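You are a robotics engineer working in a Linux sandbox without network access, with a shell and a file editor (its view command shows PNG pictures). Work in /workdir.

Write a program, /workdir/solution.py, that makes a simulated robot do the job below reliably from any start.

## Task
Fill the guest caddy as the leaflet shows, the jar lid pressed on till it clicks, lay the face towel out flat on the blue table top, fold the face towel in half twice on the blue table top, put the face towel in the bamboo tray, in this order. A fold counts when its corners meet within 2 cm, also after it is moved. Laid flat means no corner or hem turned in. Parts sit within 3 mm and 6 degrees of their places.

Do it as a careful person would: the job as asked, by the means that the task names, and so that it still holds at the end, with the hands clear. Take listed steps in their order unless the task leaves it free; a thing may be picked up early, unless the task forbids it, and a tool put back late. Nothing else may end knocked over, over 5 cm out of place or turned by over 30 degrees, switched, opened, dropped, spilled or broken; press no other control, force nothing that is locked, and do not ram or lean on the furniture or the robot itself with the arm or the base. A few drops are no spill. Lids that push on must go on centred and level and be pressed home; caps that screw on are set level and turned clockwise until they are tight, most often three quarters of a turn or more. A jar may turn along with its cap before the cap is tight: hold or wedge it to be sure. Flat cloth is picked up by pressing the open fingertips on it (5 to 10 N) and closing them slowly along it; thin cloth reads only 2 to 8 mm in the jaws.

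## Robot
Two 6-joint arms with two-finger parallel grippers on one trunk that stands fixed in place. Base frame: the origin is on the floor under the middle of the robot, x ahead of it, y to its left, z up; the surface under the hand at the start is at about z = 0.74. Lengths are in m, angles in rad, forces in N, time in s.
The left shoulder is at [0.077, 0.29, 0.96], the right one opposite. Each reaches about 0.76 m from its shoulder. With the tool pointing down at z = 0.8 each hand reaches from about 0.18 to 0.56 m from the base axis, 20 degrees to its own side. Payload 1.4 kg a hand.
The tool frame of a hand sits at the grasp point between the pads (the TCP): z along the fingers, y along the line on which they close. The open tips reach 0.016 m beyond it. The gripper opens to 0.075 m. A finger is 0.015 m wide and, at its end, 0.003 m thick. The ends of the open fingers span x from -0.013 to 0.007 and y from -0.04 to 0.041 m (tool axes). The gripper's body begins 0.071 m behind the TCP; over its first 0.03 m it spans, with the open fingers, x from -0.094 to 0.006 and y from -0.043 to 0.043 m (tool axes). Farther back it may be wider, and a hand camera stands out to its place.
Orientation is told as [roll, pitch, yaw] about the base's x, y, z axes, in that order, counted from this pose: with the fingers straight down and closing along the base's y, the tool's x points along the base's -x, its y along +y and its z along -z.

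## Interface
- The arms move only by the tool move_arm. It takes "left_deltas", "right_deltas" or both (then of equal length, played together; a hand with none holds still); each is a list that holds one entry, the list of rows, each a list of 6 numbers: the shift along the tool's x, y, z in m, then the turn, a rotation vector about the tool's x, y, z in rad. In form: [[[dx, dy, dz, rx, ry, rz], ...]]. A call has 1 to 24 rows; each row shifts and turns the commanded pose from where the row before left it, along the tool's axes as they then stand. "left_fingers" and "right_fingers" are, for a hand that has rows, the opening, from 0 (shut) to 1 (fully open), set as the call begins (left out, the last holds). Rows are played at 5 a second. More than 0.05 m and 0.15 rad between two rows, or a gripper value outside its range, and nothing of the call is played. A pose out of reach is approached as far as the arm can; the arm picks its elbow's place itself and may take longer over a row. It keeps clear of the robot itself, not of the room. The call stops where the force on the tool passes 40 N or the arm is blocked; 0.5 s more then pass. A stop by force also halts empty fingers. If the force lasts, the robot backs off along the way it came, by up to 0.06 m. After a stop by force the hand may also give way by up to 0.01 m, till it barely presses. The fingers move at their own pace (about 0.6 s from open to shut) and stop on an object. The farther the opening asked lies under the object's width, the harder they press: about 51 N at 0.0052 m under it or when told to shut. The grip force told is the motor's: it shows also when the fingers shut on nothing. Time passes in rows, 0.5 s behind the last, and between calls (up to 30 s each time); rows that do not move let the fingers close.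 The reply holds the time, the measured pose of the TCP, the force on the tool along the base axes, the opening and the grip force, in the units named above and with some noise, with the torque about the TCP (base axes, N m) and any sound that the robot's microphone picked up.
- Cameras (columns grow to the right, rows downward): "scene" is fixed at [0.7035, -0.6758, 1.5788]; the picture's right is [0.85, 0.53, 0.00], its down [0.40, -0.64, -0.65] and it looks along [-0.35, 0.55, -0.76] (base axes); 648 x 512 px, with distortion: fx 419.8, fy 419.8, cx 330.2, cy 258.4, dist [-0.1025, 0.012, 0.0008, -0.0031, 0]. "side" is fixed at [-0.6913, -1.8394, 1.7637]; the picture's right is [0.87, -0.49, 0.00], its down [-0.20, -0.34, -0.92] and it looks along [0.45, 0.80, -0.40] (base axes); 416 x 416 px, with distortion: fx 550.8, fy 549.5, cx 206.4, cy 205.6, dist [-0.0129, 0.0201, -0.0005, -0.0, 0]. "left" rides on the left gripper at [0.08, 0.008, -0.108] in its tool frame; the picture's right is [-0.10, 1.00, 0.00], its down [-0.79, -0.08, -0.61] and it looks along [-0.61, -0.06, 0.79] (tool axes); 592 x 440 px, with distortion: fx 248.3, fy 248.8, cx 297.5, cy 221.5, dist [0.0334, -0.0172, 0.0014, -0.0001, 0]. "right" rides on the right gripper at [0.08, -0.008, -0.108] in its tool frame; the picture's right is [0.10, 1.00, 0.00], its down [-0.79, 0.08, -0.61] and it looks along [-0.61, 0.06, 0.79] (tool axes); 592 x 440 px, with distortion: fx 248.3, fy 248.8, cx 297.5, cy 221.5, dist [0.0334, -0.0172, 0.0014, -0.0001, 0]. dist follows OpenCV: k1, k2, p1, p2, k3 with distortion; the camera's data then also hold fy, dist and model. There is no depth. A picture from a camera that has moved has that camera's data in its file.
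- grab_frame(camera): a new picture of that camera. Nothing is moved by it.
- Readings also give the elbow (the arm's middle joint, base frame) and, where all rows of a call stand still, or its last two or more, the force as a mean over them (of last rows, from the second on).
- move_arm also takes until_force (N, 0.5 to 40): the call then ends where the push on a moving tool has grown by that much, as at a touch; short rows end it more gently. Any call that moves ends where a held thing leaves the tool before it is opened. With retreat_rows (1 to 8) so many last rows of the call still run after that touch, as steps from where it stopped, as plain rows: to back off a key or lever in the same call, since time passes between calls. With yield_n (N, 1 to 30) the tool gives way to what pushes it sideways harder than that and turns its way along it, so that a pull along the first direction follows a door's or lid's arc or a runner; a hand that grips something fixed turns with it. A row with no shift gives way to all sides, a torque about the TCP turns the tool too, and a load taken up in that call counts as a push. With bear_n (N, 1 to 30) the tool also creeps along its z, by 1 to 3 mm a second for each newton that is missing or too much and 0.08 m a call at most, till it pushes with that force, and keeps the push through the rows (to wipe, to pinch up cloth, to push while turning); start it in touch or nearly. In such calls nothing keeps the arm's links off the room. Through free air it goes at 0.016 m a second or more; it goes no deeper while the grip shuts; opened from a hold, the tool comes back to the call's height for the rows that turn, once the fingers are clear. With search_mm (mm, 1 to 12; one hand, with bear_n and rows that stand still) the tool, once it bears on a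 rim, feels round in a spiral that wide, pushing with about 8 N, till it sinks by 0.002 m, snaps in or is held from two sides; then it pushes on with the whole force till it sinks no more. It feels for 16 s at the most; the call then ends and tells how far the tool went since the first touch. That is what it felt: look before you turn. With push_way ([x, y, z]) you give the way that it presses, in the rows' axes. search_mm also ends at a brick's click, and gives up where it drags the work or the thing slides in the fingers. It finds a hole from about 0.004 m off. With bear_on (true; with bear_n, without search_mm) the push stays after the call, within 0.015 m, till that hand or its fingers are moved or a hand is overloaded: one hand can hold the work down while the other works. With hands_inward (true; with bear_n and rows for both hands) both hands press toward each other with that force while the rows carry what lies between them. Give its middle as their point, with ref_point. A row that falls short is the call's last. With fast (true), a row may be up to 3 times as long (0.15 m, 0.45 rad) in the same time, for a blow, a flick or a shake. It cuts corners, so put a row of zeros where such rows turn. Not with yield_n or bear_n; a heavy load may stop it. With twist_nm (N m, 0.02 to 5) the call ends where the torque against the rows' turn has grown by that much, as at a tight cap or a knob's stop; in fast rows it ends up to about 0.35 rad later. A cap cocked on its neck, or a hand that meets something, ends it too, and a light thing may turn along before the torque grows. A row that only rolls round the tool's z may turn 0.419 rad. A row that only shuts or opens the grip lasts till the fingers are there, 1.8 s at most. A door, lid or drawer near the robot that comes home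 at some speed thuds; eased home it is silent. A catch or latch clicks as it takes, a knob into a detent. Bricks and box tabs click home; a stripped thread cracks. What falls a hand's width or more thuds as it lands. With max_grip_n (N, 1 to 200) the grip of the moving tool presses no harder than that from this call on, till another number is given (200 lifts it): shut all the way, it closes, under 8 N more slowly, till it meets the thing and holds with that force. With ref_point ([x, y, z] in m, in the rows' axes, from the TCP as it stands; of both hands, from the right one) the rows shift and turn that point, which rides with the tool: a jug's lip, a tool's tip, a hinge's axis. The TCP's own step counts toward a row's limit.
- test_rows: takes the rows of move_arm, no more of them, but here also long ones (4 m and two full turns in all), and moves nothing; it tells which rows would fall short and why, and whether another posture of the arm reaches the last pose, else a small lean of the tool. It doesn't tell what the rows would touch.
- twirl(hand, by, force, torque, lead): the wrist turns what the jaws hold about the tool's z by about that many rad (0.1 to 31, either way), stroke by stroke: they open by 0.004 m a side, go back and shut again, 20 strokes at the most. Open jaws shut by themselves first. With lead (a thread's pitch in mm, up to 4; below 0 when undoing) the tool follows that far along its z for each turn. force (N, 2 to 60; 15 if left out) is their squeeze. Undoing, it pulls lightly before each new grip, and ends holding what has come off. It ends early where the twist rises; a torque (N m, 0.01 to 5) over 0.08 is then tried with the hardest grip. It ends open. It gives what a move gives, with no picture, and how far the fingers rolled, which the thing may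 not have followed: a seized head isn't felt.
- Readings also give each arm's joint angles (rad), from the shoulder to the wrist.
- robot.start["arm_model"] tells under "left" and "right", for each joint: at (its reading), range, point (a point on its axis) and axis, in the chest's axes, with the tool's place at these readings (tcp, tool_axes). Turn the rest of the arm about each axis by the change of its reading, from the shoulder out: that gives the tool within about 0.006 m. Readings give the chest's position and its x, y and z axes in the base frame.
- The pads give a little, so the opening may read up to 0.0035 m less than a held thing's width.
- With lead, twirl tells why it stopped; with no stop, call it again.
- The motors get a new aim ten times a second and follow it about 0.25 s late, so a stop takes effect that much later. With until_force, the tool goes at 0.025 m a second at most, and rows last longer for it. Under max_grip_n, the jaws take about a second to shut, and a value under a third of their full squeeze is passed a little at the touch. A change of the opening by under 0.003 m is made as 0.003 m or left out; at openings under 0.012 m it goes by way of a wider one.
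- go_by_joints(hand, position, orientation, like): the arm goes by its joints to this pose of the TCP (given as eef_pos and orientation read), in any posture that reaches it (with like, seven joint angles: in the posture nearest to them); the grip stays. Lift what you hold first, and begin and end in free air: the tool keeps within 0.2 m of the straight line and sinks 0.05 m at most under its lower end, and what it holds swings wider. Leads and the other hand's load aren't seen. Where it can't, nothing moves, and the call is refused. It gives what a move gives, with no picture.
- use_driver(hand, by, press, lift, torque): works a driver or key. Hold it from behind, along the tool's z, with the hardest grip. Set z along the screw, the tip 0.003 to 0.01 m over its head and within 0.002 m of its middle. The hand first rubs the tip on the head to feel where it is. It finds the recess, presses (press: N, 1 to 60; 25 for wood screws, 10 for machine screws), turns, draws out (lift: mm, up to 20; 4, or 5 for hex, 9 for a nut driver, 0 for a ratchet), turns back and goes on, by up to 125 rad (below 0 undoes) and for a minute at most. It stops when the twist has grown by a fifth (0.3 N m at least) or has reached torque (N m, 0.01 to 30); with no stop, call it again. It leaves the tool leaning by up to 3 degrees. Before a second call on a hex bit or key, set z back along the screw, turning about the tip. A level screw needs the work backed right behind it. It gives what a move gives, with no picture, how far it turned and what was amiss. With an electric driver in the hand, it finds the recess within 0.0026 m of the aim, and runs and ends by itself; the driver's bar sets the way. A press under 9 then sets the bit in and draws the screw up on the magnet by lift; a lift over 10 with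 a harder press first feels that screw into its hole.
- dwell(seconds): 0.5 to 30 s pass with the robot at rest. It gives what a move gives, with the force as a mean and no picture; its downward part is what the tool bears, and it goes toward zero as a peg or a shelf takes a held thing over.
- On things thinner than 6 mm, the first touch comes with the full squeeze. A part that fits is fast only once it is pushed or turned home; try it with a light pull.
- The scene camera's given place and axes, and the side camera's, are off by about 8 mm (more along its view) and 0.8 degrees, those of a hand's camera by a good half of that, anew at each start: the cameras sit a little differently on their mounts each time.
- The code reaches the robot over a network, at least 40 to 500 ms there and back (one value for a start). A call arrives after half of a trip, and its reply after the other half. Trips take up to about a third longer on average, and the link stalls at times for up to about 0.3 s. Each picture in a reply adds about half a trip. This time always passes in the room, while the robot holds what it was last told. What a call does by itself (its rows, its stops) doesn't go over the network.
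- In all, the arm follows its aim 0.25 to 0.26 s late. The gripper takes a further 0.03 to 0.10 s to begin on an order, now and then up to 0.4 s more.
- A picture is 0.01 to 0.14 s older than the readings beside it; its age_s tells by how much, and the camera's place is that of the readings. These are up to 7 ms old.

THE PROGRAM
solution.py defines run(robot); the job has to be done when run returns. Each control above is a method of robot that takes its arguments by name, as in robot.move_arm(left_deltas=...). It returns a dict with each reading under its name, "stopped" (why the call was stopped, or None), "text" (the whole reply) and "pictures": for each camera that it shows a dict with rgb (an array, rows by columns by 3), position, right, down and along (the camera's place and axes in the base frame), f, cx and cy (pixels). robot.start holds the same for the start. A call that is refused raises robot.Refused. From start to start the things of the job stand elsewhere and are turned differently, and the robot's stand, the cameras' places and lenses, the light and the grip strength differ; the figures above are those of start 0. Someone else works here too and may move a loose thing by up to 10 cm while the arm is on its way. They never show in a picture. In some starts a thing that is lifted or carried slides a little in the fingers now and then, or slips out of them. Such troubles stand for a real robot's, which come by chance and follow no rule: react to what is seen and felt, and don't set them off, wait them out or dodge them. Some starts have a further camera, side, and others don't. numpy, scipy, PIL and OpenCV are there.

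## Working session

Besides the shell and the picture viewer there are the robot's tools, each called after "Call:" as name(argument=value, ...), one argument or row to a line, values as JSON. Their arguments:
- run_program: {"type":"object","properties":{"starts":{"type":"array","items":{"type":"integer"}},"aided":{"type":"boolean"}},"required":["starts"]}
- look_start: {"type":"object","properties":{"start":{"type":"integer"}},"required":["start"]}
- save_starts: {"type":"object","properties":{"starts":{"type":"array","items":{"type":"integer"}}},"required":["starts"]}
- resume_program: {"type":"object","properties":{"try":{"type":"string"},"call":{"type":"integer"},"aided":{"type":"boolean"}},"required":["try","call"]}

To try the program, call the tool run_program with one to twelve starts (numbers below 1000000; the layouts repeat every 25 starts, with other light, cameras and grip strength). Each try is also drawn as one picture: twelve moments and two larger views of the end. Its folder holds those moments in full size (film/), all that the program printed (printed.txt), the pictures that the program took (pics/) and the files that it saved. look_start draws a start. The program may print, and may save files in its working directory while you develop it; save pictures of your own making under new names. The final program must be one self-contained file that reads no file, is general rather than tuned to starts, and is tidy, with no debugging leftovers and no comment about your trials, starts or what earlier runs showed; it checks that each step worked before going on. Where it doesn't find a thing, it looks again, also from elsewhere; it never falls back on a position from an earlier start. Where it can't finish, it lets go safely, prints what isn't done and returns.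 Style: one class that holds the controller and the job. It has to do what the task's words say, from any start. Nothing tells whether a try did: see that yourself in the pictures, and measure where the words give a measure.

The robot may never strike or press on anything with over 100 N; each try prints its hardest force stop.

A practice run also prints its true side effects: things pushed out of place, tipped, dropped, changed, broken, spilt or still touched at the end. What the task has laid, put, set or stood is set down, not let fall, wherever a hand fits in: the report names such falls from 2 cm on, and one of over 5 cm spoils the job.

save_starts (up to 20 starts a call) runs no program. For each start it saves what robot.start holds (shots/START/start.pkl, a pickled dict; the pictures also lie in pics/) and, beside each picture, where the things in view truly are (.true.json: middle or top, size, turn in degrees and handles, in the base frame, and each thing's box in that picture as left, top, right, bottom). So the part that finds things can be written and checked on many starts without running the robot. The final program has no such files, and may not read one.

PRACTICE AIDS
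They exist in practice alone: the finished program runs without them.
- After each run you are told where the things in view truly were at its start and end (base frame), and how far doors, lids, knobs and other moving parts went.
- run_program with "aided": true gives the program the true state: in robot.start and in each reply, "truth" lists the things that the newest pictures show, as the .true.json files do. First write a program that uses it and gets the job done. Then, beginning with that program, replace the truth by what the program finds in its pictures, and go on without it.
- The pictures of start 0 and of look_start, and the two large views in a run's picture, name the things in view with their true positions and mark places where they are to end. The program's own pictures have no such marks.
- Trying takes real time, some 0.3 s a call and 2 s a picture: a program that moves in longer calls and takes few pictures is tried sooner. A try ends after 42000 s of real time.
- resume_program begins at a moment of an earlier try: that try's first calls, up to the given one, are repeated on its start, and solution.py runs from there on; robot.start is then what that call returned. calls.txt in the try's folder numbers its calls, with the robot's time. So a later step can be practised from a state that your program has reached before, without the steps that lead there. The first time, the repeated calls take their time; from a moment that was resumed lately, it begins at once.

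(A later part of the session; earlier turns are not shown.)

```bash
cd /workdir; cat > /tmp/e.py <<'EOF'
import sys; sys.path.insert(0,'/workdir/dev')
from ed import edit
edit('src/70_towel.py',
("    def scoop(self", "    def let_slip", '''    def scoop(self, spot, inward, layers, opening, depth):
        """The right hand takes all layers at an edge: the hand leans, and its lower finger slides
        along the table and so deep under the edge as the fingers shut.  Gives the way from the
        spot's corner to the fingers."""
        hand, thickness = "right", LAYER * layers
        self.sight({hand: spot}, partial(square_corner, z=TABLE + thickness / 2 + 0.002), OPENING)
        p, axes = pose_of(spot)
        upper = np.sign(spot.attitude[2]) * axes[:, 1]
        self.press_on({hand: (p + at(-0.007 * inward, 0.0) + opening / 2 * upper, axes)},
                      opening, 7.0, thickness + 0.004)
        shut = p + at(depth * inward, 0.8 * thickness - 0.002) + 0.002 * upper
        q = reach(self.true_arm(hand), shut, axes)[0]
        way = q + self.give(hand, q, -7.0 * UP) - self.aims[hand]
        stop = self.play({hand: self.aims[hand] + np.outer(np.linspace(0.2, 1.0, 5), way)},
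                         {hand: 0.0}, max_grip_n=50.0)
        if stop or not self.holds_cloth(hand):
            raise Trouble(stop or "missed the towel's edge")
        return self.tip(hand)[:2] - spot.corners[0].xy

    def edge_spot(self, corner, inward, along, far, roll, opening):
        """Where the right hand begins to scoop an edge, so far along it from a corner."""
        spot = self.spot("right", [Record(xy=corner, inward=unit(inward + along))],
                         at(corner + far * along, TABLE), heading(np.sign(roll) * inward) - np.pi / 2,
                         roll, opening, but=["tray"])
        if spot is None:
            raise Trouble("no way to take the towel's edge")
        self.park("left")
        return spot

'''),
("    def fold_again(self", "    def in_tray", '''    def fold_again(self, half, square, opening=0.036, roll=0.33, depth=0.03, far=0.06, inside=0.024,
                   height=0.095, put_roll=0.85, low=0.02):
        """The right hand turns the left half of the doubled towel over onto the right half."""
        hand, left = "right", unit(half[[0, 3]].sum(0) - half[1:3].sum(0))
        ahead = -turned_left(left)
        spot = self.edge_spot(half[3], -left, -ahead, far, -roll, opening)
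        beside = (self.scoop(spot, -left, 2, opening, depth) @ ahead) * ahead
        goal, start = Record(xy=half[2], inward=unit(left - ahead)), self.tip(hand)

        def arc(shares):
            end = at(goal.xy + beside + inside * left, TABLE + low)
            return [start + share * (end - start) + height * np.sin(np.pi * share) * UP
                    for share in shares]

        def leaning(roll):
            return {hand: np.array([*spot.attitude[:2], roll])}

        put_roll = next((roll for roll in np.arange(put_roll, 0.35, -0.1) if self.room(
            hand, tip_at(arc([1.0])[0], tool_axes(*leaning(roll)[hand])), 0.024, 0.0,
            self.solids()) > 0.003), 0.35)
        self.carry({hand: arc(np.linspace(0.05, 0.5, 10))}, leaning(0.25), 0.015)
        goal.xy = square_corner(self.look(hand), goal, CLOTH + 0.003)
        self.carry({hand: arc(np.linspace(0.55, 1.0, 10))}, leaning(put_roll), 0.012)
        self.let_slip({hand: -0.028 * left}, 0.024)
        return goal.xy + TOWEL / 2 * np.array([left - ahead, -ahead, 0 * ahead, left])

    def put_in_tray(self, quarter, square, far=0.055, put_roll=0.5, opening=0.052, roll=0.45, depth=0.026):
        """Lifts the folded towel by its open side and draws it out in the tray."""
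        hand, left = "right", unit(quarter[[0, 3]].sum(0) - quarter[1:3].sum(0))
        self.travel({hand: self.lifted(hand, (self.things["tray"].p + [-0.07, 0.0, 0.22],
                                              tool_axes(0.0, 0.1)), 0.0)}, OPENING)
        if "tray" not in self.look(hand).landmarks:
            del self.things["tray"]
            self.find(["tray"], [hand])
        spot = self.edge_spot(quarter[2], left, turned_left(left), far, roll, opening)
        beside = self.scoop(spot, left, 4, opening, depth) @ turned_left(left)
        tip, tray = self.tip(hand), self.things["tray"]
        self.carry({hand: [tip + at(far * left, height) for far, height in
                           ((0.02, 0.06), (0.07, 0.14), (0.09, 0.18))]},
                   {hand: spot.attitude * [1, 1, 0.5]}, 0.015)
        ahead = yawed(wrap(heading(tray.axes[:, 0]), np.pi / 2))[:2, 0]
        start = tray.p[:2] - (norm(quarter[2] - quarter[1]) / 2 - beside) * turned_left(ahead)

        def lead(stations, roll, step, **options):
            self.carry({hand: [at(start + far * ahead, TABLE + height) for far, height in stations]},
                       {hand: np.array([heading(ahead) - np.pi / 2, spot.attitude[1], roll])}, step,
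                       **options)

        lead([(0.085, 0.19)], 0.3, 0.02, rest=3)
        lead([(0.085, 0.16), (0.055, 0.115), (-0.005, 0.06), (-0.035, 0.035), (-0.052, 0.027)],
             put_roll, 0.012)
        self.let_slip({hand: -0.024 * ahead})
        return tray.p[:2] + ring(0.1, 0.1, 0.0, 0.0, 4)[:, :2]

'''),
("def fold_once(self, flat, square, bias=0.0045):", "def fold_once(self, flat, square, bias={\"left\": 0.006, \"right\": 0.011}):"),
("bias * away", "bias[hand] * away"),
("pitches=(0.3, 0.45, 0.6, 0.7, -0.8))", "pitches=(0.3, 0.45, 0.6, 0.7))"),
("""0.0) * ahead

        def along(""", """0.0) * ahead
        rim = self.things["tray"].p[1] + SHAPES["tray"].size[1]
        crease[1] = max(min(crease[1], -0.13), rim + 0.035 + TOWEL / 2)

        def along("""),
("def lay(self, plan, square):", "def lay(self, plan, square, path=((0.045, 0.03), (0.045, -0.005), (-0.025, -0.04))):"),
("""        self.carry({hand: [over(hand, *station) for station in (
            (length + DRAG, length + 0.03), (length + DRAG, length - 0.005),
            (length - 0.025, length - 0.04), (0.05, 0.04), (0.02, 0.02), (0.0, 0.015))]
""", """        self.carry({hand: [over(hand, *station) for station in (
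            *(length + np.array(path)), (0.05, 0.04), (0.02, 0.02), (0.0, 0.015))]
"""),
("over(hand, lengths[hand] + DRAG, 0.32)]", "over(hand, lengths[hand] + path[0][0], 0.32)]"),
)
EOF
python /tmp/e.py; cd dev; python t_dry.py 1 2 3 5 6 7 12 14 15 18 19 21 22 2>&1 | cut -c1-200
```

```text
1 front 0.255 near [0.29 0.  ] [ 0.29 -0.29]
    fold_once l p0.3 r p0.3 l2:0.2 r7:0.2 r9:0.1 gap 0.048 rows 77 cpu 2.5
    fold_agai r p0.3 gap 0.256 rows 65 cpu 1.9
    put_in_tr r p0.0 gap 0.467 rows 94 cpu 2.4
2 front 0.255 near [0.29 0.1 ] [ 0.29 -0.2 ]
    fold_once l p0.3 r p0.3 l2:0.1 r7:0.1 r9:0.1 gap 0.033 rows 78 cpu 2.6
    fold_agai r p0.6 gap 0.182 rows 67 cpu 1.9
    put_in_tr r p0.0 gap 0.410 rows 92 cpu 2.3
3 front 0.155 near [0.28 0.11] [ 0.22 -0.18]
    fold_once l p0.3 r p0.3 l2:0.2 gap 0.065 rows 82 cpu 2.7
    fold_agai r pNone TROUBLE no way to take the towel's edge gap 1.000 rows 0 cpu 0.1
5 front 0.305 near [0.34 0.1 ] [ 0.34 -0.2 ]
    fold_once l p0.3 r p0.3 l2:0.1 r9:0.1 gap 0.088 rows 77 cpu 2.7
    fold_agai r p0.6 gap 0.188 rows 67 cpu 2.1
    put_in_tr r p0.0 gap 0.417 rows 93 cpu 2.4
6 front 0.205 near [0.24 0.15] [ 0.24 -0.15]
    fold_once l p0.3 r p0.3 r9:0.1 gap 0.088 rows 80 cpu 2.6
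    fold_agai r pNone TROUBLE no way to take the towel's edge gap 1.000 rows 0 cpu 0.1
7 front 0.205 near [ 0.24 -0.05] [ 0.24 -0.35]
    fold_once l p0.3 r p0.3 l2:0.3 r7:0.1 r9:0.1 gap 0.088 rows 84 cpu 3.7
    fold_agai r p0.45 gap 0.295 rows 64 cpu 1.9
    put_in_tr r p0.0 gap 0.493 rows 93 cpu 2.4
12 front 0.205 near [0.24 0.15] [ 0.24 -0.15]
    fold_once l p0.3 r p0.3 r9:0.1 gap 0.069 rows 80 cpu 2.5
    fold_agai r pNone TROUBLE no way to take the towel's edge gap 1.000 rows 0 cpu 0.1
14 front 0.255 near [ 0.29 -0.05] [ 0.29 -0.34]
    fold_once l p0.3 r p0.3 l2:0.3 r7:0.1 r9:0.1 gap 0.088 rows 79 cpu 2.8
    fold_agai r p0.15 gap 0.306 rows 64 cpu 1.7
    put_in_tr r p0.0 r2:0.1 gap 0.493 rows 96 cpu 2.4
15 front 0.155 near [0.22 0.14] [ 0.22 -0.15]
    fold_once l p0.3 r p0.3 r9:0.1 gap 0.081 rows 82 cpu 2.4
    fold_agai r pNone TROUBLE no way to take the towel's edge gap 1.000 rows 0 cpu 0.1
18 front 0.155 near [0.22 0.  ] [ 0.22 -0.29]
    fold_once l p0.3 r p0.3 l2:0.2 r7:0.2 r9:0.1 gap 0.087 rows 81 cpu 2.6
    fold_agai r pNone TROUBLE no way to take the towel's edge gap 1.000 rows 0 cpu 0.1
19 front 0.305 near [ 0.34 -0.05] [ 0.34 -0.34]
    fold_once l p0.6 r p0.3 l2:0.1 r7:0.1 gap 0.089 rows 75 cpu 2.5
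    fold_agai r p0.15 gap 0.315 rows 64 cpu 1.6
    put_in_tr r p0.0 r2:0.3 gap 0.492 rows 98 cpu 2.7
21 front 0.255 near [0.29 0.15] [ 0.29 -0.15]
    fold_once l p0.3 r p0.3 r9:0.1 gap 0.070 rows 78 cpu 2.4
    fold_agai r pNone TROUBLE no way to take the towel's edge gap 1.000 rows 0 cpu 0.1
22 front 0.305 near [0.34 0.  ] [ 0.34 -0.29]
    fold_once l p0.45 r p0.3 l2:0.1 r7:0.1 r9:0.1 gap 0.104 rows 77 cpu 2.8
    fold_agai r p0.3 gap 0.262 rows 65 cpu 2.0
    put_in_tr r p0.0 r2:0.2 gap 0.474 rows 97 cpu 2.6
```

```bash
cd /workdir; cat > /tmp/e.py <<'EOF'
import sys; sys.path.insert(0,'/workdir/dev')
from ed import edit
edit('src/70_towel.py',
("        ahead, span = unit(square[3] - square[0]), norm(", "        def along(", '''        span = norm(self.tip("left") - self.tip("right"))
        crease, ahead = self.crease_place(square)
        left = turned_left(ahead)

'''),
("    def fold_once(self", '''    def crease_place(self, square):
        """The middle of the first crease and the way from there to the hems: close to the tray,
        and turned where the right hand needs that to get round the left end."""
        rim = self.things["tray"].p[1] + SHAPES["tray"].size[1]
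        ahead = yawed(np.clip(2.5 * (rim + 0.34), 0.0, 0.3))[:2, 0]
        corner = [max(square[:2, 0].min(), STAND.half[0] + 0.15) + TOWEL * ahead[1],
                  max(rim + 0.035 - 0.075 * ahead[1], -0.36)]
        return corner + TOWEL / 2 * turned_left(ahead), ahead

    def fold_once(self'''),
)
EOF
python /tmp/e.py; cd dev; sed -i 's/^    sp=J.spot/    lp=J.let_slip\n    def ls(o,*a): J.notes.append("[%s]"%" ".join("%.2f"%J.attitude(h)[2] for h in o)); return lp(o,*a)\n    J.let_slip=ls\n    sp=J.spot/' t_dry.py; python t_dry.py 1 2 3 5 6 7 9 12 14 15 17 18 19 20 21 22 2>&1 | cut -c1-200 | sed 's/ rows.*//' | paste - - - - | sed 's/  */ /g; s/near.*\]\t fold_once/F1/'
```

```text
1 front 0.255 F1 l p0.3 r p0.3 l2:0.2 r7:0.2 [0.70 -0.50] gap 0.048	 fold_agai r p0.15 [0.75] gap 0.294	 put_in_tr r p0.0 [0.50] gap 0.491
2 front 0.255 F1 l p0.3 r p0.3 r3:0.1 [0.70 -0.70] gap 0.033	 fold_agai r p0.45 [0.75] gap 0.192	 put_in_tr r p0.0 r1:0.1 [0.50] gap 0.440
3 front 0.155 F1 l p0.3 r p0.3 r3:0.2 [0.70 -0.70] l8:0.1 gap 0.065	 fold_agai r p0.45 [0.85] gap 0.154	 put_in_tr r p0.0 r0:0.1 r1:0.2 [0.50] gap 0.409
5 front 0.305 F1 l p0.3 r p0.3 l2:0.1 r3:0.2 [0.70 -0.70] gap 0.087	 fold_agai r p0.45 [0.75] gap 0.200	 put_in_tr r p0.0 r0:0.1 r1:0.1 [0.50] gap 0.450
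6 front 0.205 F1 l p0.3 r p0.3 r3:0.2 [0.70 -0.70] l8:0.1 gap 0.087	 fold_agai r p0.45 [0.75] gap 0.154	 put_in_tr r p0.0 r0:0.1 r1:0.2 [0.50] gap 0.409
7 front 0.205 F1 l p0.3 r p0.3 l2:0.3 r7:0.1 [0.70 -0.60] r9:0.3 gap 0.088	 fold_agai r p0.0 [0.85] r3:0.1 gap 0.319	 put_in_tr r p0.0 [0.50] gap 0.494
9 front 0.205 F1 l p0.3 r p0.3 r3:0.1 [0.70 -0.70] gap 0.088	 fold_agai r p0.45 [0.75] gap 0.192	 put_in_tr r p0.0 r1:0.1 [0.50] gap 0.440
12 front 0.205 F1 l p0.3 r p0.3 r3:0.2 [0.70 -0.70] l8:0.1 gap 0.069	 fold_agai r p0.45 [0.75] gap 0.154	 put_in_tr r p0.0 r0:0.1 r1:0.2 [0.50] gap 0.409
14 front 0.255 F1 l p0.3 r p0.3 l2:0.3 r7:0.1 [0.70 -0.60] r9:0.3 gap 0.088	 fold_agai r p0.0 [0.85] r3:0.1 gap 0.319	 put_in_tr r p0.0 r2:0.1 [0.50] gap 0.494
15 front 0.155 F1 l p0.3 r p0.3 r3:0.2 [0.70 -0.70] l8:0.1 gap 0.081	 fold_agai r p0.45 [0.85] gap 0.154	 put_in_tr r p0.0 r0:0.1 r1:0.2 [0.50] gap 0.409
17 front 0.155 F1 l p0.3 r p0.3 l2:0.1 r7:0.1 [0.70 -0.60] r9:0.1 gap 0.071	 fold_agai r p0.3 [0.75] gap 0.241	 put_in_tr r p0.0 [0.50] gap 0.463
18 front 0.155 F1 l p0.3 r p0.3 l2:0.2 r7:0.2 [0.70 -0.50] gap 0.088	 fold_agai r p0.15 [0.75] gap 0.294	 put_in_tr r p0.0 [0.50] gap 0.491
19 front 0.305 F1 l p0.6 r p0.3 l2:0.2 r3:0.1 [0.70 -0.70] r9:0.1 gap 0.089	 fold_agai r p0.15 [0.85] gap 0.329	 put_in_tr r p0.0 r2:0.3 [0.50] gap 0.494
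20 front 0.155 F1 l p0.3 r p0.3 r3:0.1 [0.70 -0.70] gap 0.043	 fold_agai r p0.45 [0.75] gap 0.192	 put_in_tr r p0.0 r1:0.1 [0.50] gap 0.440
21 front 0.255 F1 l p0.3 r p0.3 r3:0.2 [0.70 -0.70] l8:0.1 gap 0.070	 fold_agai r p0.45 [0.75] gap 0.154	 put_in_tr r p0.0 r0:0.1 r1:0.2 [0.50] gap 0.409
22 front 0.305 F1 l p0.45 r p0.3 l2:0.2 r7:0.1 [0.70 -0.60] r9:0.1 gap 0.104	 fold_agai r p0.15 [0.75] gap 0.306	 put_in_tr r p0.0 r2:0.2 [0.50] gap 0.491
```

```bash
cd /workdir; python - <<'EOF'
import sys; sys.path.insert(0,'dev')
from cam import truth
print([ (round(truth(k)['bamboo tray']['yaw']),round(truth(k)['guest caddy']['yaw'])) for k in range(25) if 'bamboo tray' in truth(k) and 'guest caddy' in truth(k)])
EOF
cat > dev/x6.py <<'EOF'
PATHS = dict(A=((.045, .03), (.045, -.005), (-.025, -.04)), B=((.045, .04), (.045, .02), (-.04, -.005), (-.1, -.08)), C=((.065, .04), (.06, .025), (-.02, -.02)))
FLIPS = [{}, {}, dict(put_roll=.55), dict(depth=.024, inside=.018)]
after('carry', ('lay',))
def true_flat(J):
    c = tw(J)[:, :2]; o = np.argsort([heading(p - c.mean(0)) for p in c]); c = c[o]
    c = np.roll(c, -np.argmin(c @ [1., -1.]), 0); s = norm(np.roll(c, -1, 0) - c)
    return c, s.min() > .28 and J.robot.thing('face towel')['lies_open'] > .97
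def main(robot):
    n = start_number(robot); k = n // 25
    vary('fold_again', **FLIPS[k % 4])
    J = towel_job(robot); sq = J.towel_place()
    for i in range(5):
        c, neat = true_flat(J)
        if neat and i >= 2: break
        if J.robot.thing('face towel')['lies_open'] > .9:
            plan = J.plan_lay(Record(ends=corners_of(c)[:2]), sq)
        else:
            cl = J.see_towel(sq + [.04, 0]); plan = J.best_lay(cl, sq)
        v = 'ABC'[(k + n % 25 + i) % 3] if i < 2 else 'BC'[i % 2]; log('PATH', v)
        try: J.lay(plan, sq, PATHS[v]) if plan else J.shake_out(cl, sq, 0)
        except Trouble: J.put_cloth_down(sq)
    else: return
    pts = c
    for i, f in enumerate((J.fold_once, J.fold_again, J.put_in_tray)):
        cl = J.see_towel(pts, CLOTH + (0, .003, .008)[i])
        pts = f(quadrangle(cl).corners, sq)
    J.see_towel(pts, CLOTH + .012); J.park(*HANDS); rel(J, 'END')
run = tapped(main)
EOF
dev/build.sh dev/spy.py dev/xw.py dev/x6.py; python dev/smoke.py 046_start1 60
```

```text
[(-90, -90), (-90, -90), (-90, -90), (-90, -90), (-90, -90), (-90, -90), (-90, -90), (-90, -90), (-90, -90), (-90, -90), (-90, -90), (-90, -90), (-90, -90), (-90, -90), (-90, -90), (-90, -90), (-90, -90), (-90, -90), (-90, -90), (-90, -90)]
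2077 solution.py
                                  ^^^^^^^^^^^^^^^^^^^^^^^^^^^^^^^
SystemError: smoke done

[53 109] settle err [-0.1, -4.5, -1.3] 
[55 112] settle err [2.6, -4.2, -28.9] 
[57 116] grip [(0.0043, 51.6), (0.0027, 59.3)]
[59 123] lay.p1 [[587, -9, 743], [569, -307, 743], [286, -279, 748], [295, 2, 752]] open 0.99 near [292, 284, 281, 281] wide 413 [4.3, 2.7] []
[60 129] Traceback (most recent call last):
SystemError: smoke done

During handling of the above exception, another exception occurred:

Traceback (most recent call last):
SystemError: smoke done
```

Call:
run_program(
  starts=[1,26,51,76,6,31,56,81,15,40,65,90],
  aided=true,
)

```text
start 1: the program ran to its end; ended at 316 s after 166 calls; force stops 0; side effects: none; picture: runs/047_start1/film.png
truly, at the start (base frame, m): tooth mug middle [0.414, 0.314, 0.782], turned -97.0 degrees; balm jar middle [0.301, 0.327, 0.767], turned -106.0 degrees; soap dish middle [0.385, 0.088, 0.753], turned -152.0 degrees; lotion bottle middle [0.445, 0.168, 0.784], turned -90.0 degrees; guest soap middle [0.39, 0.394, 0.751], turned -112.0 degrees; jar lid middle [0.341, 0.194, 0.747], turned -49.0 degrees; face towel middle [0.511, -0.2, 0.762], its own corners [[0.58, -0.107, 0.743], [0.553, -0.245, 0.743], [0.546, -0.296, 0.744], [0.394, -0.121, 0.749]], 31% lying open; blue table top top [0.63, -0.12, 0.74], turned -90.0 degrees; bamboo tray top [0.455, -0.47, 0.745], turned -90.0 degrees; guest caddy middle [0.53, 0.19, 0.751], turned -90.0 degrees; bamboo tray middle [0.455, -0.47, 0.751], turned -90.0 degrees
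truly, at the end (base frame, m): tooth mug middle [0.414, 0.314, 0.782], turned -97.0 degrees; balm jar middle [0.301, 0.327, 0.767], turned -106.0 degrees; soap dish middle [0.385, 0.088, 0.753], turned -152.0 degrees; lotion bottle middle [0.445, 0.168, 0.784], turned -90.0 degrees; guest soap middle [0.39, 0.394, 0.751], turned -112.0 degrees; jar lid middle [0.341, 0.194, 0.747], turned -49.0 degrees; face towel middle [0.413, -0.155, 0.745], its own corners [[0.527, -0.322, 0.743], [0.287, -0.287, 0.743], [0.292, -0.003, 0.743], [0.547, -0.033, 0.743]], 90% lying open; blue table top top [0.63, -0.12, 0.74], turned -90.0 degrees; bamboo tray top [0.455, -0.47, 0.745], turned -90.0 degrees; bamboo tray middle [0.455, -0.47, 0.751], turned -90.0 degrees; guest caddy middle [0.53, 0.19, 0.751], turned -90.0 degrees

start 26: the program ran to its end; ended at 233 s after 138 calls; force stops 0; side effects: gs towel is still touched; picture: runs/047_start26/film.png
truly, at the start (base frame, m): tooth mug middle [0.414, 0.314, 0.782], turned -97.0 degrees; balm jar middle [0.301, 0.327, 0.767], turned -106.0 degrees; soap dish middle [0.385, 0.088, 0.753], turned -152.0 degrees; lotion bottle middle [0.445, 0.168, 0.784], turned -90.0 degrees; guest soap middle [0.39, 0.394, 0.751], turned -112.0 degrees; jar lid middle [0.341, 0.194, 0.747], turned -49.0 degrees; face towel middle [0.511, -0.2, 0.762], its own corners [[0.58, -0.107, 0.743], [0.553, -0.245, 0.743], [0.546, -0.296, 0.744], [0.394, -0.121, 0.749]], 31% lying open; blue table top top [0.63, -0.12, 0.74], turned -90.0 degrees; bamboo tray top [0.455, -0.47, 0.745], turned -90.0 degrees; guest caddy middle [0.53, 0.19, 0.751], turned -90.0 degrees; bamboo tray middle [0.455, -0.47, 0.751],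 turned -90.0 degrees
truly, at the end (base frame, m): tooth mug middle [0.414, 0.314, 0.782], turned -97.0 degrees; balm jar middle [0.301, 0.327, 0.767], turned -106.0 degrees; soap dish middle [0.385, 0.088, 0.753], turned -152.0 degrees; lotion bottle middle [0.445, 0.168, 0.784], turned -90.0 degrees; guest soap middle [0.39, 0.394, 0.751], turned -112.0 degrees; jar lid middle [0.341, 0.194, 0.747], turned -49.0 degrees; face towel middle [0.42, -0.176, 0.752], its own corners [[0.507, -0.034, 0.748], [0.481, -0.329, 0.743], [0.447, -0.333, 0.744], [0.495, -0.044, 0.743]], 49% lying open; blue table top top [0.63, -0.12, 0.74], turned -90.0 degrees; bamboo tray top [0.455, -0.47, 0.745], turned -90.0 degrees; bamboo tray middle [0.455, -0.47, 0.751], turned -90.0 degrees; guest caddy middle [0.53, 0.19, 0.751], turned -90.0 degrees; leaflet middle [0.778, 0.103, 0.873], turned -85.0 degrees
 4 (right hand): the held thing left the tool; the commanded pose is now the measured one

start 51: the program ran to its end; ended at 346 s after 156 calls; force stops 0; side effects: none; picture: runs/047_start51/film.png
truly, at the start (base frame, m): tooth mug middle [0.414, 0.314, 0.782], turned -97.0 degrees; balm jar middle [0.301, 0.327, 0.767], turned -106.0 degrees; soap dish middle [0.385, 0.088, 0.753], turned -152.0 degrees; lotion bottle middle [0.445, 0.168, 0.784], turned -90.0 degrees; guest soap middle [0.39, 0.394, 0.751], turned -112.0 degrees; jar lid middle [0.341, 0.194, 0.747], turned -49.0 degrees; face towel middle [0.511, -0.2, 0.762], its own corners [[0.58, -0.107, 0.743], [0.553, -0.245, 0.743], [0.546, -0.296, 0.744], [0.394, -0.121, 0.749]], 31% lying open; blue table top top [0.63, -0.12, 0.74], turned -90.0 degrees; bamboo tray top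 [0.455, -0.47, 0.745], turned -90.0 degrees; guest caddy middle [0.53, 0.19, 0.751], turned -90.0 degrees; bamboo tray middle [0.455, -0.47, 0.751], turned -90.0 degrees
truly, at the end (base frame, m): tooth mug middle [0.414, 0.314, 0.782], turned -97.0 degrees; balm jar middle [0.301, 0.327, 0.767], turned -106.0 degrees; soap dish middle [0.385, 0.088, 0.753], turned -152.0 degrees; lotion bottle middle [0.445, 0.168, 0.784], turned -90.0 degrees; guest soap middle [0.39, 0.394, 0.751], turned -112.0 degrees; jar lid middle [0.341, 0.194, 0.747], turned -49.0 degrees; face towel middle [0.41, -0.118, 0.747], its own corners [[0.279, -0.247, 0.745], [0.571, -0.238, 0.75], [0.451, -0.003, 0.743], [0.326, 0.008, 0.751]], 77% lying open; blue table top top [0.63, -0.12, 0.74], turned -90.0 degrees; bamboo tray top [0.455, -0.47, 0.745], turned -90.0 degrees; guest caddy middle [0.53, 0.19, 0.751], turned -90.0 degrees; bamboo tray middle [0.455, -0.47, 0.751], turned -90.0 degrees; leaflet middle [0.778, 0.103, 0.873], turned -85.0 degrees

start 76: the program ran to its end; ended at 342 s after 191 calls; force stops 0; side effects: none; picture: runs/047_start76/film.png
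truly, at the start (base frame, m): tooth mug middle [0.414, 0.314, 0.782], turned -97.0 degrees; balm jar middle [0.301, 0.327, 0.767], turned -106.0 degrees; soap dish middle [0.385, 0.088, 0.753], turned -152.0 degrees; lotion bottle middle [0.445, 0.168, 0.784], turned -90.0 degrees; guest soap middle [0.39, 0.394, 0.751], turned -112.0 degrees; jar lid middle [0.341, 0.194, 0.747], turned -49.0 degrees; face towel middle [0.511, -0.2, 0.762], its own corners [[0.58, -0.107, 0.743], [0.553, -0.245, 0.743], [0.546, -0.296, 0.744], [0.394, -0.121, 0.749]], 31% lying open; blue table top top [0.63, -0.12, 0.74], turned -90.0 degrees; bamboo tray top [0.455, -0.47, 0.745], turned -90.0 degrees; guest caddy middle [0.53, 0.19, 0.751], turned -90.0 degrees; bamboo tray middle [0.455, -0.47, 0.751], turned -90.0 degrees
truly, at the end (base frame, m): tooth mug middle [0.414, 0.314, 0.782], turned -97.0 degrees; balm jar middle [0.301, 0.327, 0.767], turned -106.0 degrees; soap dish middle [0.385, 0.088, 0.753], turned -152.0 degrees; lotion bottle middle [0.445, 0.168, 0.784], turned -90.0 degrees; guest soap middle [0.39, 0.394, 0.751], turned -112.0 degrees; jar lid middle [0.341, 0.194, 0.747], turned -49.0 degrees; face towel middle [0.459, -0.467, 0.76], its own corners [[0.391, -0.533, 0.767], [0.385, -0.525, 0.758], [0.399, -0.516, 0.748], [0.407, -0.462, 0.781]], 25% lying open; blue table top top [0.63, -0.12, 0.74], turned -90.0 degrees; bamboo tray top [0.455, -0.47, 0.745], turned -90.0 degrees; bamboo tray middle [0.455, -0.47, 0.751], turned -90.0 degrees; guest caddy middle [0.53, 0.19, 0.751], turned -90.0 degrees

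start 6: the program ran to its end; ended at 231 s after 132 calls; force stops 0; side effects: none; picture: runs/047_start6/film.png
truly, at the start (base frame, m): tooth mug middle [0.426, 0.554, 0.782], turned 162.0 degrees; balm jar middle [0.328, 0.45, 0.767], turned 18.0 degrees; soap dish middle [0.294, 0.345, 0.753], turned 9.0 degrees; lotion bottle middle [0.255, 0.212, 0.784], turned -48.0 degrees; guest soap middle [0.258, 0.562, 0.751], turned 3.0 degrees; jar lid middle [0.385, 0.342, 0.747], turned -173.0 degrees; face towel middle [0.525, -0.006, 0.761], its own corners [[0.555, 0.11, 0.743], [0.57, -0.038, 0.743], [0.578, -0.097, 0.748], [0.406, 0.057, 0.749]], 33% lying open; blue table top top [0.58, 0.03, 0.74], turned -90.0 degrees; bamboo tray top [0.405, -0.32, 0.745], turned -90.0 degrees; bamboo tray middle [0.405, -0.32, 0.751], turned -90.0 degrees; guest caddy middle [0.48, 0.34, 0.751], turned -90.0 degrees
truly, at the end (base frame, m): tooth mug middle [0.426, 0.554, 0.782], turned 162.0 degrees; balm jar middle [0.328, 0.45, 0.767], turned 18.0 degrees; soap dish middle [0.294, 0.345, 0.753], turned 9.0 degrees; lotion bottle middle [0.255, 0.212, 0.784], turned -48.0 degrees; guest soap middle [0.258, 0.562, 0.751], turned 3.0 degrees; jar lid middle [0.385, 0.342, 0.747], turned -173.0 degrees; face towel middle [0.409, -0.331, 0.757], its own corners [[0.329, -0.395, 0.758], [0.325, -0.386, 0.752], [0.329, -0.38, 0.748], [0.34, -0.383, 0.766]], 27% lying open; blue table top top [0.58, 0.03, 0.74], turned -90.0 degrees; bamboo tray top [0.405, -0.32, 0.745], turned -90.0 degrees; bamboo tray middle [0.405, -0.32, 0.751], turned -90.0 degrees; guest caddy middle [0.48, 0.34, 0.751], turned -90.0 degrees; leaflet middle [0.671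, 0.308, 0.873], turned -93.0 degrees

start 31: the program ran to its end; ended at 254 s after 147 calls; force stops 0; side effects: none; picture: runs/047_start31/film.png
truly, at the start (base frame, m): tooth mug middle [0.426, 0.554, 0.782], turned 162.0 degrees; balm jar middle [0.328, 0.45, 0.767], turned 18.0 degrees; soap dish middle [0.294, 0.345, 0.753], turned 9.0 degrees; lotion bottle middle [0.255, 0.212, 0.784], turned -48.0 degrees; guest soap middle [0.258, 0.562, 0.751], turned 3.0 degrees; jar lid middle [0.385, 0.342, 0.747], turned -173.0 degrees; face towel middle [0.525, -0.006, 0.761], its own corners [[0.555, 0.11, 0.743], [0.57, -0.038, 0.743], [0.578, -0.097, 0.748], [0.406, 0.057, 0.749]], 33% lying open; blue table top top [0.58, 0.03, 0.74], turned -90.0 degrees; bamboo tray top [0.405, -0.32, 0.745], turned -90.0 degrees; guest caddy middle [0.48, 0.34, 0.751], turned -90.0 degrees; bamboo tray middle [0.405, -0.32, 0.751], turned -90.0 degrees; leaflet middle [0.671, 0.308, 0.873], turned -93.0 degrees
truly, at the end (base frame, m): tooth mug middle [0.426, 0.554, 0.782], turned 162.0 degrees; balm jar middle [0.328, 0.45, 0.767], turned 18.0 degrees; soap dish middle [0.294, 0.345, 0.753], turned 9.0 degrees; lotion bottle middle [0.255, 0.212, 0.784], turned -48.0 degrees; guest soap middle [0.258, 0.562, 0.751], turned 3.0 degrees; jar lid middle [0.385, 0.342, 0.747], turned -173.0 degrees; face towel middle [0.411, -0.325, 0.759], its own corners [[0.328, -0.384, 0.758], [0.331, -0.365, 0.754], [0.33, -0.38, 0.748], [0.341, -0.374, 0.765]], 26% lying open; blue table top top [0.58, 0.03, 0.74], turned -90.0 degrees; bamboo tray top [0.405, -0.32, 0.745], turned -90.0 degrees; bamboo tray middle [0.405, -0.32, 0.751], turned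 -90.0 degrees; guest caddy middle [0.48, 0.34, 0.751], turned -90.0 degrees; leaflet middle [0.671, 0.308, 0.873], turned -93.0 degrees

start 56: the program ran to its end; ended at 282 s after 154 calls; force stops 0; side effects: none; picture: runs/047_start56/film.png
truly, at the start (base frame, m): tooth mug middle [0.426, 0.553, 0.782], turned 162.0 degrees; balm jar middle [0.328, 0.45, 0.767], turned 18.0 degrees; soap dish middle [0.294, 0.345, 0.753], turned 9.0 degrees; lotion bottle middle [0.255, 0.212, 0.784], turned -48.0 degrees; guest soap middle [0.259, 0.562, 0.751], turned 3.0 degrees; jar lid middle [0.385, 0.342, 0.747], turned -173.0 degrees; face towel middle [0.525, -0.006, 0.761], its own corners [[0.555, 0.11, 0.743], [0.57, -0.038, 0.743], [0.578, -0.097, 0.748], [0.406, 0.057, 0.749]], 33% lying open; bamboo tray top [0.405, -0.32, 0.745], turned -90.0 degrees; guest caddy middle [0.48, 0.34, 0.751], turned -90.0 degrees; leaflet middle [0.671, 0.307, 0.873], turned -93.0 degrees; bamboo tray middle [0.405, -0.32, 0.751], turned -90.0 degrees
truly, at the end (base frame, m): tooth mug middle [0.426, 0.553, 0.782], turned 162.0 degrees; balm jar middle [0.328, 0.45, 0.767], turned 18.0 degrees; soap dish middle [0.294, 0.345, 0.753], turned 9.0 degrees; lotion bottle middle [0.255, 0.212, 0.784], turned -48.0 degrees; guest soap middle [0.259, 0.562, 0.751], turned 3.0 degrees; jar lid middle [0.385, 0.342, 0.747], turned -173.0 degrees; face towel middle [0.459, -0.293, 0.761], its own corners [[0.591, -0.204, 0.743], [0.468, -0.415, 0.766], [0.46, -0.429, 0.769], [0.437, -0.154, 0.744]], 39% lying open; blue table top top [0.58, 0.03, 0.74], turned -90.0 degrees; bamboo tray top [0.405, -0.32, 0.745], turned -90.0 degrees; bamboo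 tray middle [0.405, -0.32, 0.751], turned -90.0 degrees; guest caddy middle [0.48, 0.34, 0.751], turned -90.0 degrees; leaflet middle [0.671, 0.307, 0.873], turned -93.0 degrees

start 81: the program ran to its end; ended at 291 s after 155 calls; force stops 0; side effects: none; picture: runs/047_start81/film.png
truly, at the start (base frame, m): tooth mug middle [0.426, 0.553, 0.782], turned 162.0 degrees; balm jar middle [0.328, 0.45, 0.767], turned 18.0 degrees; soap dish middle [0.294, 0.345, 0.753], turned 9.0 degrees; lotion bottle middle [0.255, 0.212, 0.784], turned -48.0 degrees; guest soap middle [0.259, 0.562, 0.751], turned 3.0 degrees; jar lid middle [0.385, 0.342, 0.747], turned -173.0 degrees; face towel middle [0.525, -0.006, 0.761], its own corners [[0.555, 0.11, 0.743], [0.57, -0.038, 0.743], [0.578, -0.097, 0.748], [0.406, 0.057, 0.749]], 33% lying open; blue table top top [0.58, 0.03, 0.74], turned -90.0 degrees; bamboo tray top [0.405, -0.32, 0.745], turned -90.0 degrees; guest caddy middle [0.48, 0.34, 0.751], turned -90.0 degrees; leaflet middle [0.671, 0.307, 0.873], turned -93.0 degrees; bamboo tray middle [0.405, -0.32, 0.751], turned -90.0 degrees
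truly, at the end (base frame, m): tooth mug middle [0.426, 0.553, 0.782], turned 162.0 degrees; balm jar middle [0.328, 0.45, 0.767], turned 18.0 degrees; soap dish middle [0.294, 0.345, 0.753], turned 9.0 degrees; lotion bottle middle [0.255, 0.212, 0.784], turned -48.0 degrees; guest soap middle [0.259, 0.562, 0.751], turned 3.0 degrees; jar lid middle [0.385, 0.342, 0.747], turned -173.0 degrees; face towel middle [0.42, -0.326, 0.762], its own corners [[0.353, -0.393, 0.759], [0.347, -0.39, 0.748], [0.346, -0.377, 0.748], [0.369, -0.384, 0.77]], 24% lying open; blue table top top [0.58, 0.03, 0.74], turned -90.0 degrees; bamboo tray top [0.405, -0.32, 0.745], turned -90.0 degrees; bamboo tray middle [0.405, -0.32, 0.751], turned -90.0 degrees; guest caddy middle [0.48, 0.34, 0.751], turned -90.0 degrees; leaflet middle [0.671, 0.307, 0.873], turned -93.0 degrees

start 15: the program ran to its end; ended at 321 s after 160 calls; force stops 0; side effects: none; picture: runs/047_start15/film.png
truly, at the start (base frame, m): tooth mug middle [0.229, 0.432, 0.782], turned -3.0 degrees; balm jar middle [0.325, 0.409, 0.767], turned -77.0 degrees; soap dish middle [0.297, 0.264, 0.753], turned -113.0 degrees; lotion bottle middle [0.22, 0.306, 0.784], turned -90.0 degrees; guest soap middle [0.224, 0.524, 0.751], turned -160.0 degrees; jar lid middle [0.39, 0.57, 0.747], turned -75.0 degrees; face towel middle [0.419, 0.001, 0.76], its own corners [[0.451, 0.113, 0.743], [0.476, -0.032, 0.743], [0.484, -0.084, 0.749], [0.282, 0.04, 0.748]], 35% lying open; blue table top top [0.53, 0.03, 0.74], turned -90.0 degrees; bamboo tray top [0.355, -0.32, 0.745], turned -90.0 degrees; guest caddy middle [0.43, 0.34, 0.751], turned -90.0 degrees; bamboo tray middle [0.355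, -0.32, 0.751], turned -90.0 degrees; leaflet middle [0.688, 0.348, 0.873], turned -107.0 degrees
truly, at the end (base frame, m): tooth mug middle [0.229, 0.432, 0.782], turned -3.0 degrees; balm jar middle [0.325, 0.409, 0.767], turned -77.0 degrees; soap dish middle [0.297, 0.264, 0.753], turned -113.0 degrees; lotion bottle middle [0.22, 0.306, 0.784], turned -90.0 degrees; guest soap middle [0.224, 0.524, 0.751], turned -160.0 degrees; jar lid middle [0.39, 0.57, 0.747], turned -75.0 degrees; face towel middle [0.353, -0.325, 0.757], its own corners [[0.285, -0.398, 0.758], [0.285, -0.397, 0.751], [0.291, -0.389, 0.748], [0.294, -0.395, 0.768]], 26% lying open; blue table top top [0.53, 0.03, 0.74], turned -90.0 degrees; bamboo tray top [0.355, -0.32, 0.745], turned -90.0 degrees; bamboo tray middle [0.355, -0.32, 0.751], turned -90.0 degrees; guest caddy middle [0.43, 0.34, 0.751], turned -90.0 degrees; leaflet middle [0.688, 0.348, 0.873], turned -107.0 degrees

start 40: the program ran to its end; ended at 41 s after 29 calls; force stops 0; side effects: none; picture: runs/047_start40/film.png
truly, at the start (base frame, m): tooth mug middle [0.229, 0.432, 0.782], turned -3.0 degrees; balm jar middle [0.325, 0.409, 0.767], turned -77.0 degrees; soap dish middle [0.297, 0.264, 0.753], turned -113.0 degrees; lotion bottle middle [0.22, 0.306, 0.784], turned -90.0 degrees; guest soap middle [0.224, 0.524, 0.751], turned -160.0 degrees; jar lid middle [0.39, 0.57, 0.747], turned -75.0 degrees; face towel middle [0.419, 0.001, 0.76], its own corners [[0.451, 0.113, 0.743], [0.476, -0.032, 0.743], [0.484, -0.084, 0.749], [0.282, 0.04, 0.748]], 35% lying open; blue table top top [0.53, 0.03, 0.74], turned -90.0 degrees; bamboo tray top [0.355, -0.32, 0.745],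 turned -90.0 degrees; guest caddy middle [0.43, 0.34, 0.751], turned -90.0 degrees; bamboo tray middle [0.355, -0.32, 0.751], turned -90.0 degrees; leaflet middle [0.688, 0.348, 0.873], turned -107.0 degrees
truly, at the end (base frame, m): tooth mug middle [0.229, 0.432, 0.782], turned -3.0 degrees; balm jar middle [0.325, 0.409, 0.767], turned -77.0 degrees; soap dish middle [0.297, 0.264, 0.753], turned -113.0 degrees; lotion bottle middle [0.22, 0.306, 0.784], turned -90.0 degrees; guest soap middle [0.224, 0.524, 0.751], turned -160.0 degrees; jar lid middle [0.39, 0.57, 0.747], turned -75.0 degrees; face towel middle [0.419, 0.001, 0.76], its own corners [[0.451, 0.113, 0.743], [0.476, -0.032, 0.743], [0.484, -0.084, 0.749], [0.282, 0.04, 0.748]], 35% lying open; blue table top top [0.53, 0.03, 0.74], turned -90.0 degrees; bamboo tray top [0.355, -0.32, 0.745], turned -90.0 degrees; bamboo tray middle [0.355, -0.32, 0.751], turned -90.0 degrees; guest caddy middle [0.43, 0.34, 0.751], turned -90.0 degrees
he arm was blocked (forearm on the other arm); the commanded pose is now the measured one

start 65: the program ran to its end; ended at 348 s after 208 calls; force stops 0; side effects: none; picture: runs/047_start65/film.png
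truly, at the start (base frame, m): tooth mug middle [0.229, 0.432, 0.782], turned -3.0 degrees; balm jar middle [0.325, 0.409, 0.767], turned -77.0 degrees; soap dish middle [0.297, 0.264, 0.753], turned -113.0 degrees; lotion bottle middle [0.22, 0.306, 0.784], turned -90.0 degrees; guest soap middle [0.224, 0.524, 0.751], turned -160.0 degrees; jar lid middle [0.39, 0.57, 0.747], turned -75.0 degrees; face towel middle [0.419, 0.001, 0.76], its own corners [[0.451, 0.113, 0.743], [0.476, -0.032, 0.743], [0.484, -0.084, 0.749], [0.282, 0.04, 0.748]], 35% lying open; blue table top top [0.53, 0.03, 0.74], turned -90.0 degrees; bamboo tray top [0.355, -0.32, 0.745], turned -90.0 degrees; guest caddy middle [0.43, 0.34, 0.751], turned -90.0 degrees; bamboo tray middle [0.355, -0.32, 0.751], turned -90.0 degrees
truly, at the end (base frame, m): tooth mug middle [0.229, 0.432, 0.782], turned -3.0 degrees; balm jar middle [0.325, 0.409, 0.767], turned -77.0 degrees; soap dish middle [0.297, 0.264, 0.753], turned -113.0 degrees; lotion bottle middle [0.22, 0.306, 0.784], turned -90.0 degrees; guest soap middle [0.224, 0.524, 0.751], turned -160.0 degrees; jar lid middle [0.39, 0.57, 0.747], turned -75.0 degrees; face towel middle [0.37, -0.322, 0.759], its own corners [[0.286, -0.385, 0.753], [0.283, -0.378, 0.748], [0.431, -0.435, 0.771], [0.288, -0.383, 0.759]], 34% lying open; blue table top top [0.53, 0.03, 0.74], turned -90.0 degrees; bamboo tray top [0.355, -0.32, 0.745], turned -90.0 degrees; bamboo tray middle [0.355, -0.32, 0.751], turned -90.0 degrees; guest caddy middle [0.43, 0.34, 0.751], turned -90.0 degrees; leaflet middle [0.688, 0.348, 0.873], turned -107.0 degrees

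start 90: the program ran to its end; ended at 294 s after 148 calls; force stops 0; side effects: none; picture: runs/047_start90/film.png
truly, at the start (base frame, m): tooth mug middle [0.229, 0.433, 0.782], turned -3.0 degrees; balm jar middle [0.325, 0.409, 0.767], turned -77.0 degrees; soap dish middle [0.297, 0.264, 0.753], turned -113.0 degrees; lotion bottle middle [0.22, 0.306, 0.784], turned -90.0 degrees; guest soap middle [0.224, 0.524, 0.751], turned -160.0 degrees; jar lid middle [0.389, 0.57, 0.747], turned -75.0 degrees; face towel middle [0.419, 0.001, 0.76], its own corners [[0.451, 0.113, 0.743], [0.476, -0.032, 0.743], [0.484, -0.084, 0.749], [0.282, 0.04, 0.748]], 35% lying open; blue table top top [0.53, 0.03, 0.74], turned -90.0 degrees; bamboo tray top [0.355, -0.32, 0.745], turned -90.0 degrees; guest caddy middle [0.43, 0.34, 0.751], turned -90.0 degrees; leaflet middle [0.688, 0.349, 0.873], turned -107.0 degrees; bamboo tray middle [0.355, -0.32, 0.751], turned -90.0 degrees
truly, at the end (base frame, m): tooth mug middle [0.229, 0.433, 0.782], turned -3.0 degrees; balm jar middle [0.325, 0.409, 0.767], turned -77.0 degrees; soap dish middle [0.297, 0.264, 0.753], turned -113.0 degrees; lotion bottle middle [0.22, 0.306, 0.784], turned -90.0 degrees; guest soap middle [0.224, 0.524, 0.751], turned -160.0 degrees; jar lid middle [0.389, 0.57, 0.747], turned -75.0 degrees; face towel middle [0.328, -0.018, 0.747], its own corners [[0.488, 0.083, 0.743], [0.416, -0.196, 0.743], [0.211, -0.129, 0.753], [0.232, 0.148, 0.743]], 81% lying open; blue table top top [0.53, 0.03, 0.74], turned -90.0 degrees; bamboo tray top [0.355, -0.32, 0.745], turned -90.0 degrees; bamboo tray middle [0.355, -0.32, 0.751], turned -90.0 degrees; guest caddy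 middle [0.43, 0.34, 0.751], turned -90.0 degrees
```

```bash
cd /workdir; dev/seq.sh 047; python - <<'EOF'
import re,glob,ast,numpy as np
for d in sorted(glob.glob('/workdir/runs/047_start*')):
    s=d.split('start')[1]; out=[]
    for l in open(d+'/log.txt'):
        if 'PATH' in l: v=l.split()[-1]
        if ' LAY ' in l: pl=ast.literal_eval(l.split('LAY ')[1]); yaws='%.1f,%.1f'%(pl['left'][2][0],pl['right'][2][0])
        m=re.match(r'\[(\d+) \d+\] (lay\.\S+) (\[\[.*?\]\]) open (\S+)',l)
        if m:
            c=np.array(ast.literal_eval(m[3]))
            if m[2]=='lay.c2':
                o=np.argsort(c[:,2]); lo=sorted(o[:2],key=lambda i:-c[i,1]); hi=sorted(o[2:],key=lambda i:-c[i,1]); h=c
            if m[2]=='lay.end':
                print(s,m[1],v,yaws,'hang top',(h[hi]-[0,0,740]).tolist(),'low-top',(h[lo]-h[hi]).tolist(),'end far-near',(c[lo]-c[hi])[:,:2].tolist(),m[4])
EOF
```

```text
1: lay@42(0.88) lay@73(0.89) lay@109(0.88) lay@147(0.97) lay@166(0.9) 
15: lay@39(0.99) lay@61(0.92) lay@81(1.0) f1@110(11,3,3,11) f2@129(w16) tray@152(w11) END(w11) 
26: lay@43(0.86) lay@74(0.97) lay@92(0.97) lay@113(1.0) ! f1@138(16,34,34,16) 
31: ! lay@31(0.34) down@35(0.74) lay@62(1.0) f1@99(16,17,17,16) f2@119(w24) tray@142(w19) END(w19) 
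40: ! lay@24(0.35) down@27(0.35) 
51: lay@44(0.6) lay@80(0.55) lay@109(0.66) lay@138(0.77) ! lay@153(0.77) down@156(0.77) 
56: lay@36(0.99) lay@57(1.0) f1@92(24,37,37,24) f2@117(w194) tray@146(w276) END(w276) 
6: lay@37(0.99) ! lay@48(0.99) down@51(0.99) f1@80(16,8,8,16) f2@101(w23) tray@124(w16) END(w16) 
65: lay@46(1.0) lay@67(0.97) lay@87(0.92) lay@109(0.99) f1@152(8,11,11,8) f2@173(w21) tray@200(w159) END(w159) 
76: lay@41(0.91) lay@61(0.9) lay@91(0.92) lay@113(0.98) f1@140(35,14,14,35) f2@160(w64) tray@183(w73) END(w73) 
81: lay@36(1.0) lay@56(0.99) lay@76(1.0) f1@103(14,10,10,14) f2@124(w26) tray@147(w24) END(w24) 
90: lay@47(0.95) lay@67(0.89) lay@97(0.83) lay@129(0.97) lay@148(0.81) Traceback (most recent call last):
  File "<stdin>", line 13, in <module>
NameError: name 'h' is not defined
```

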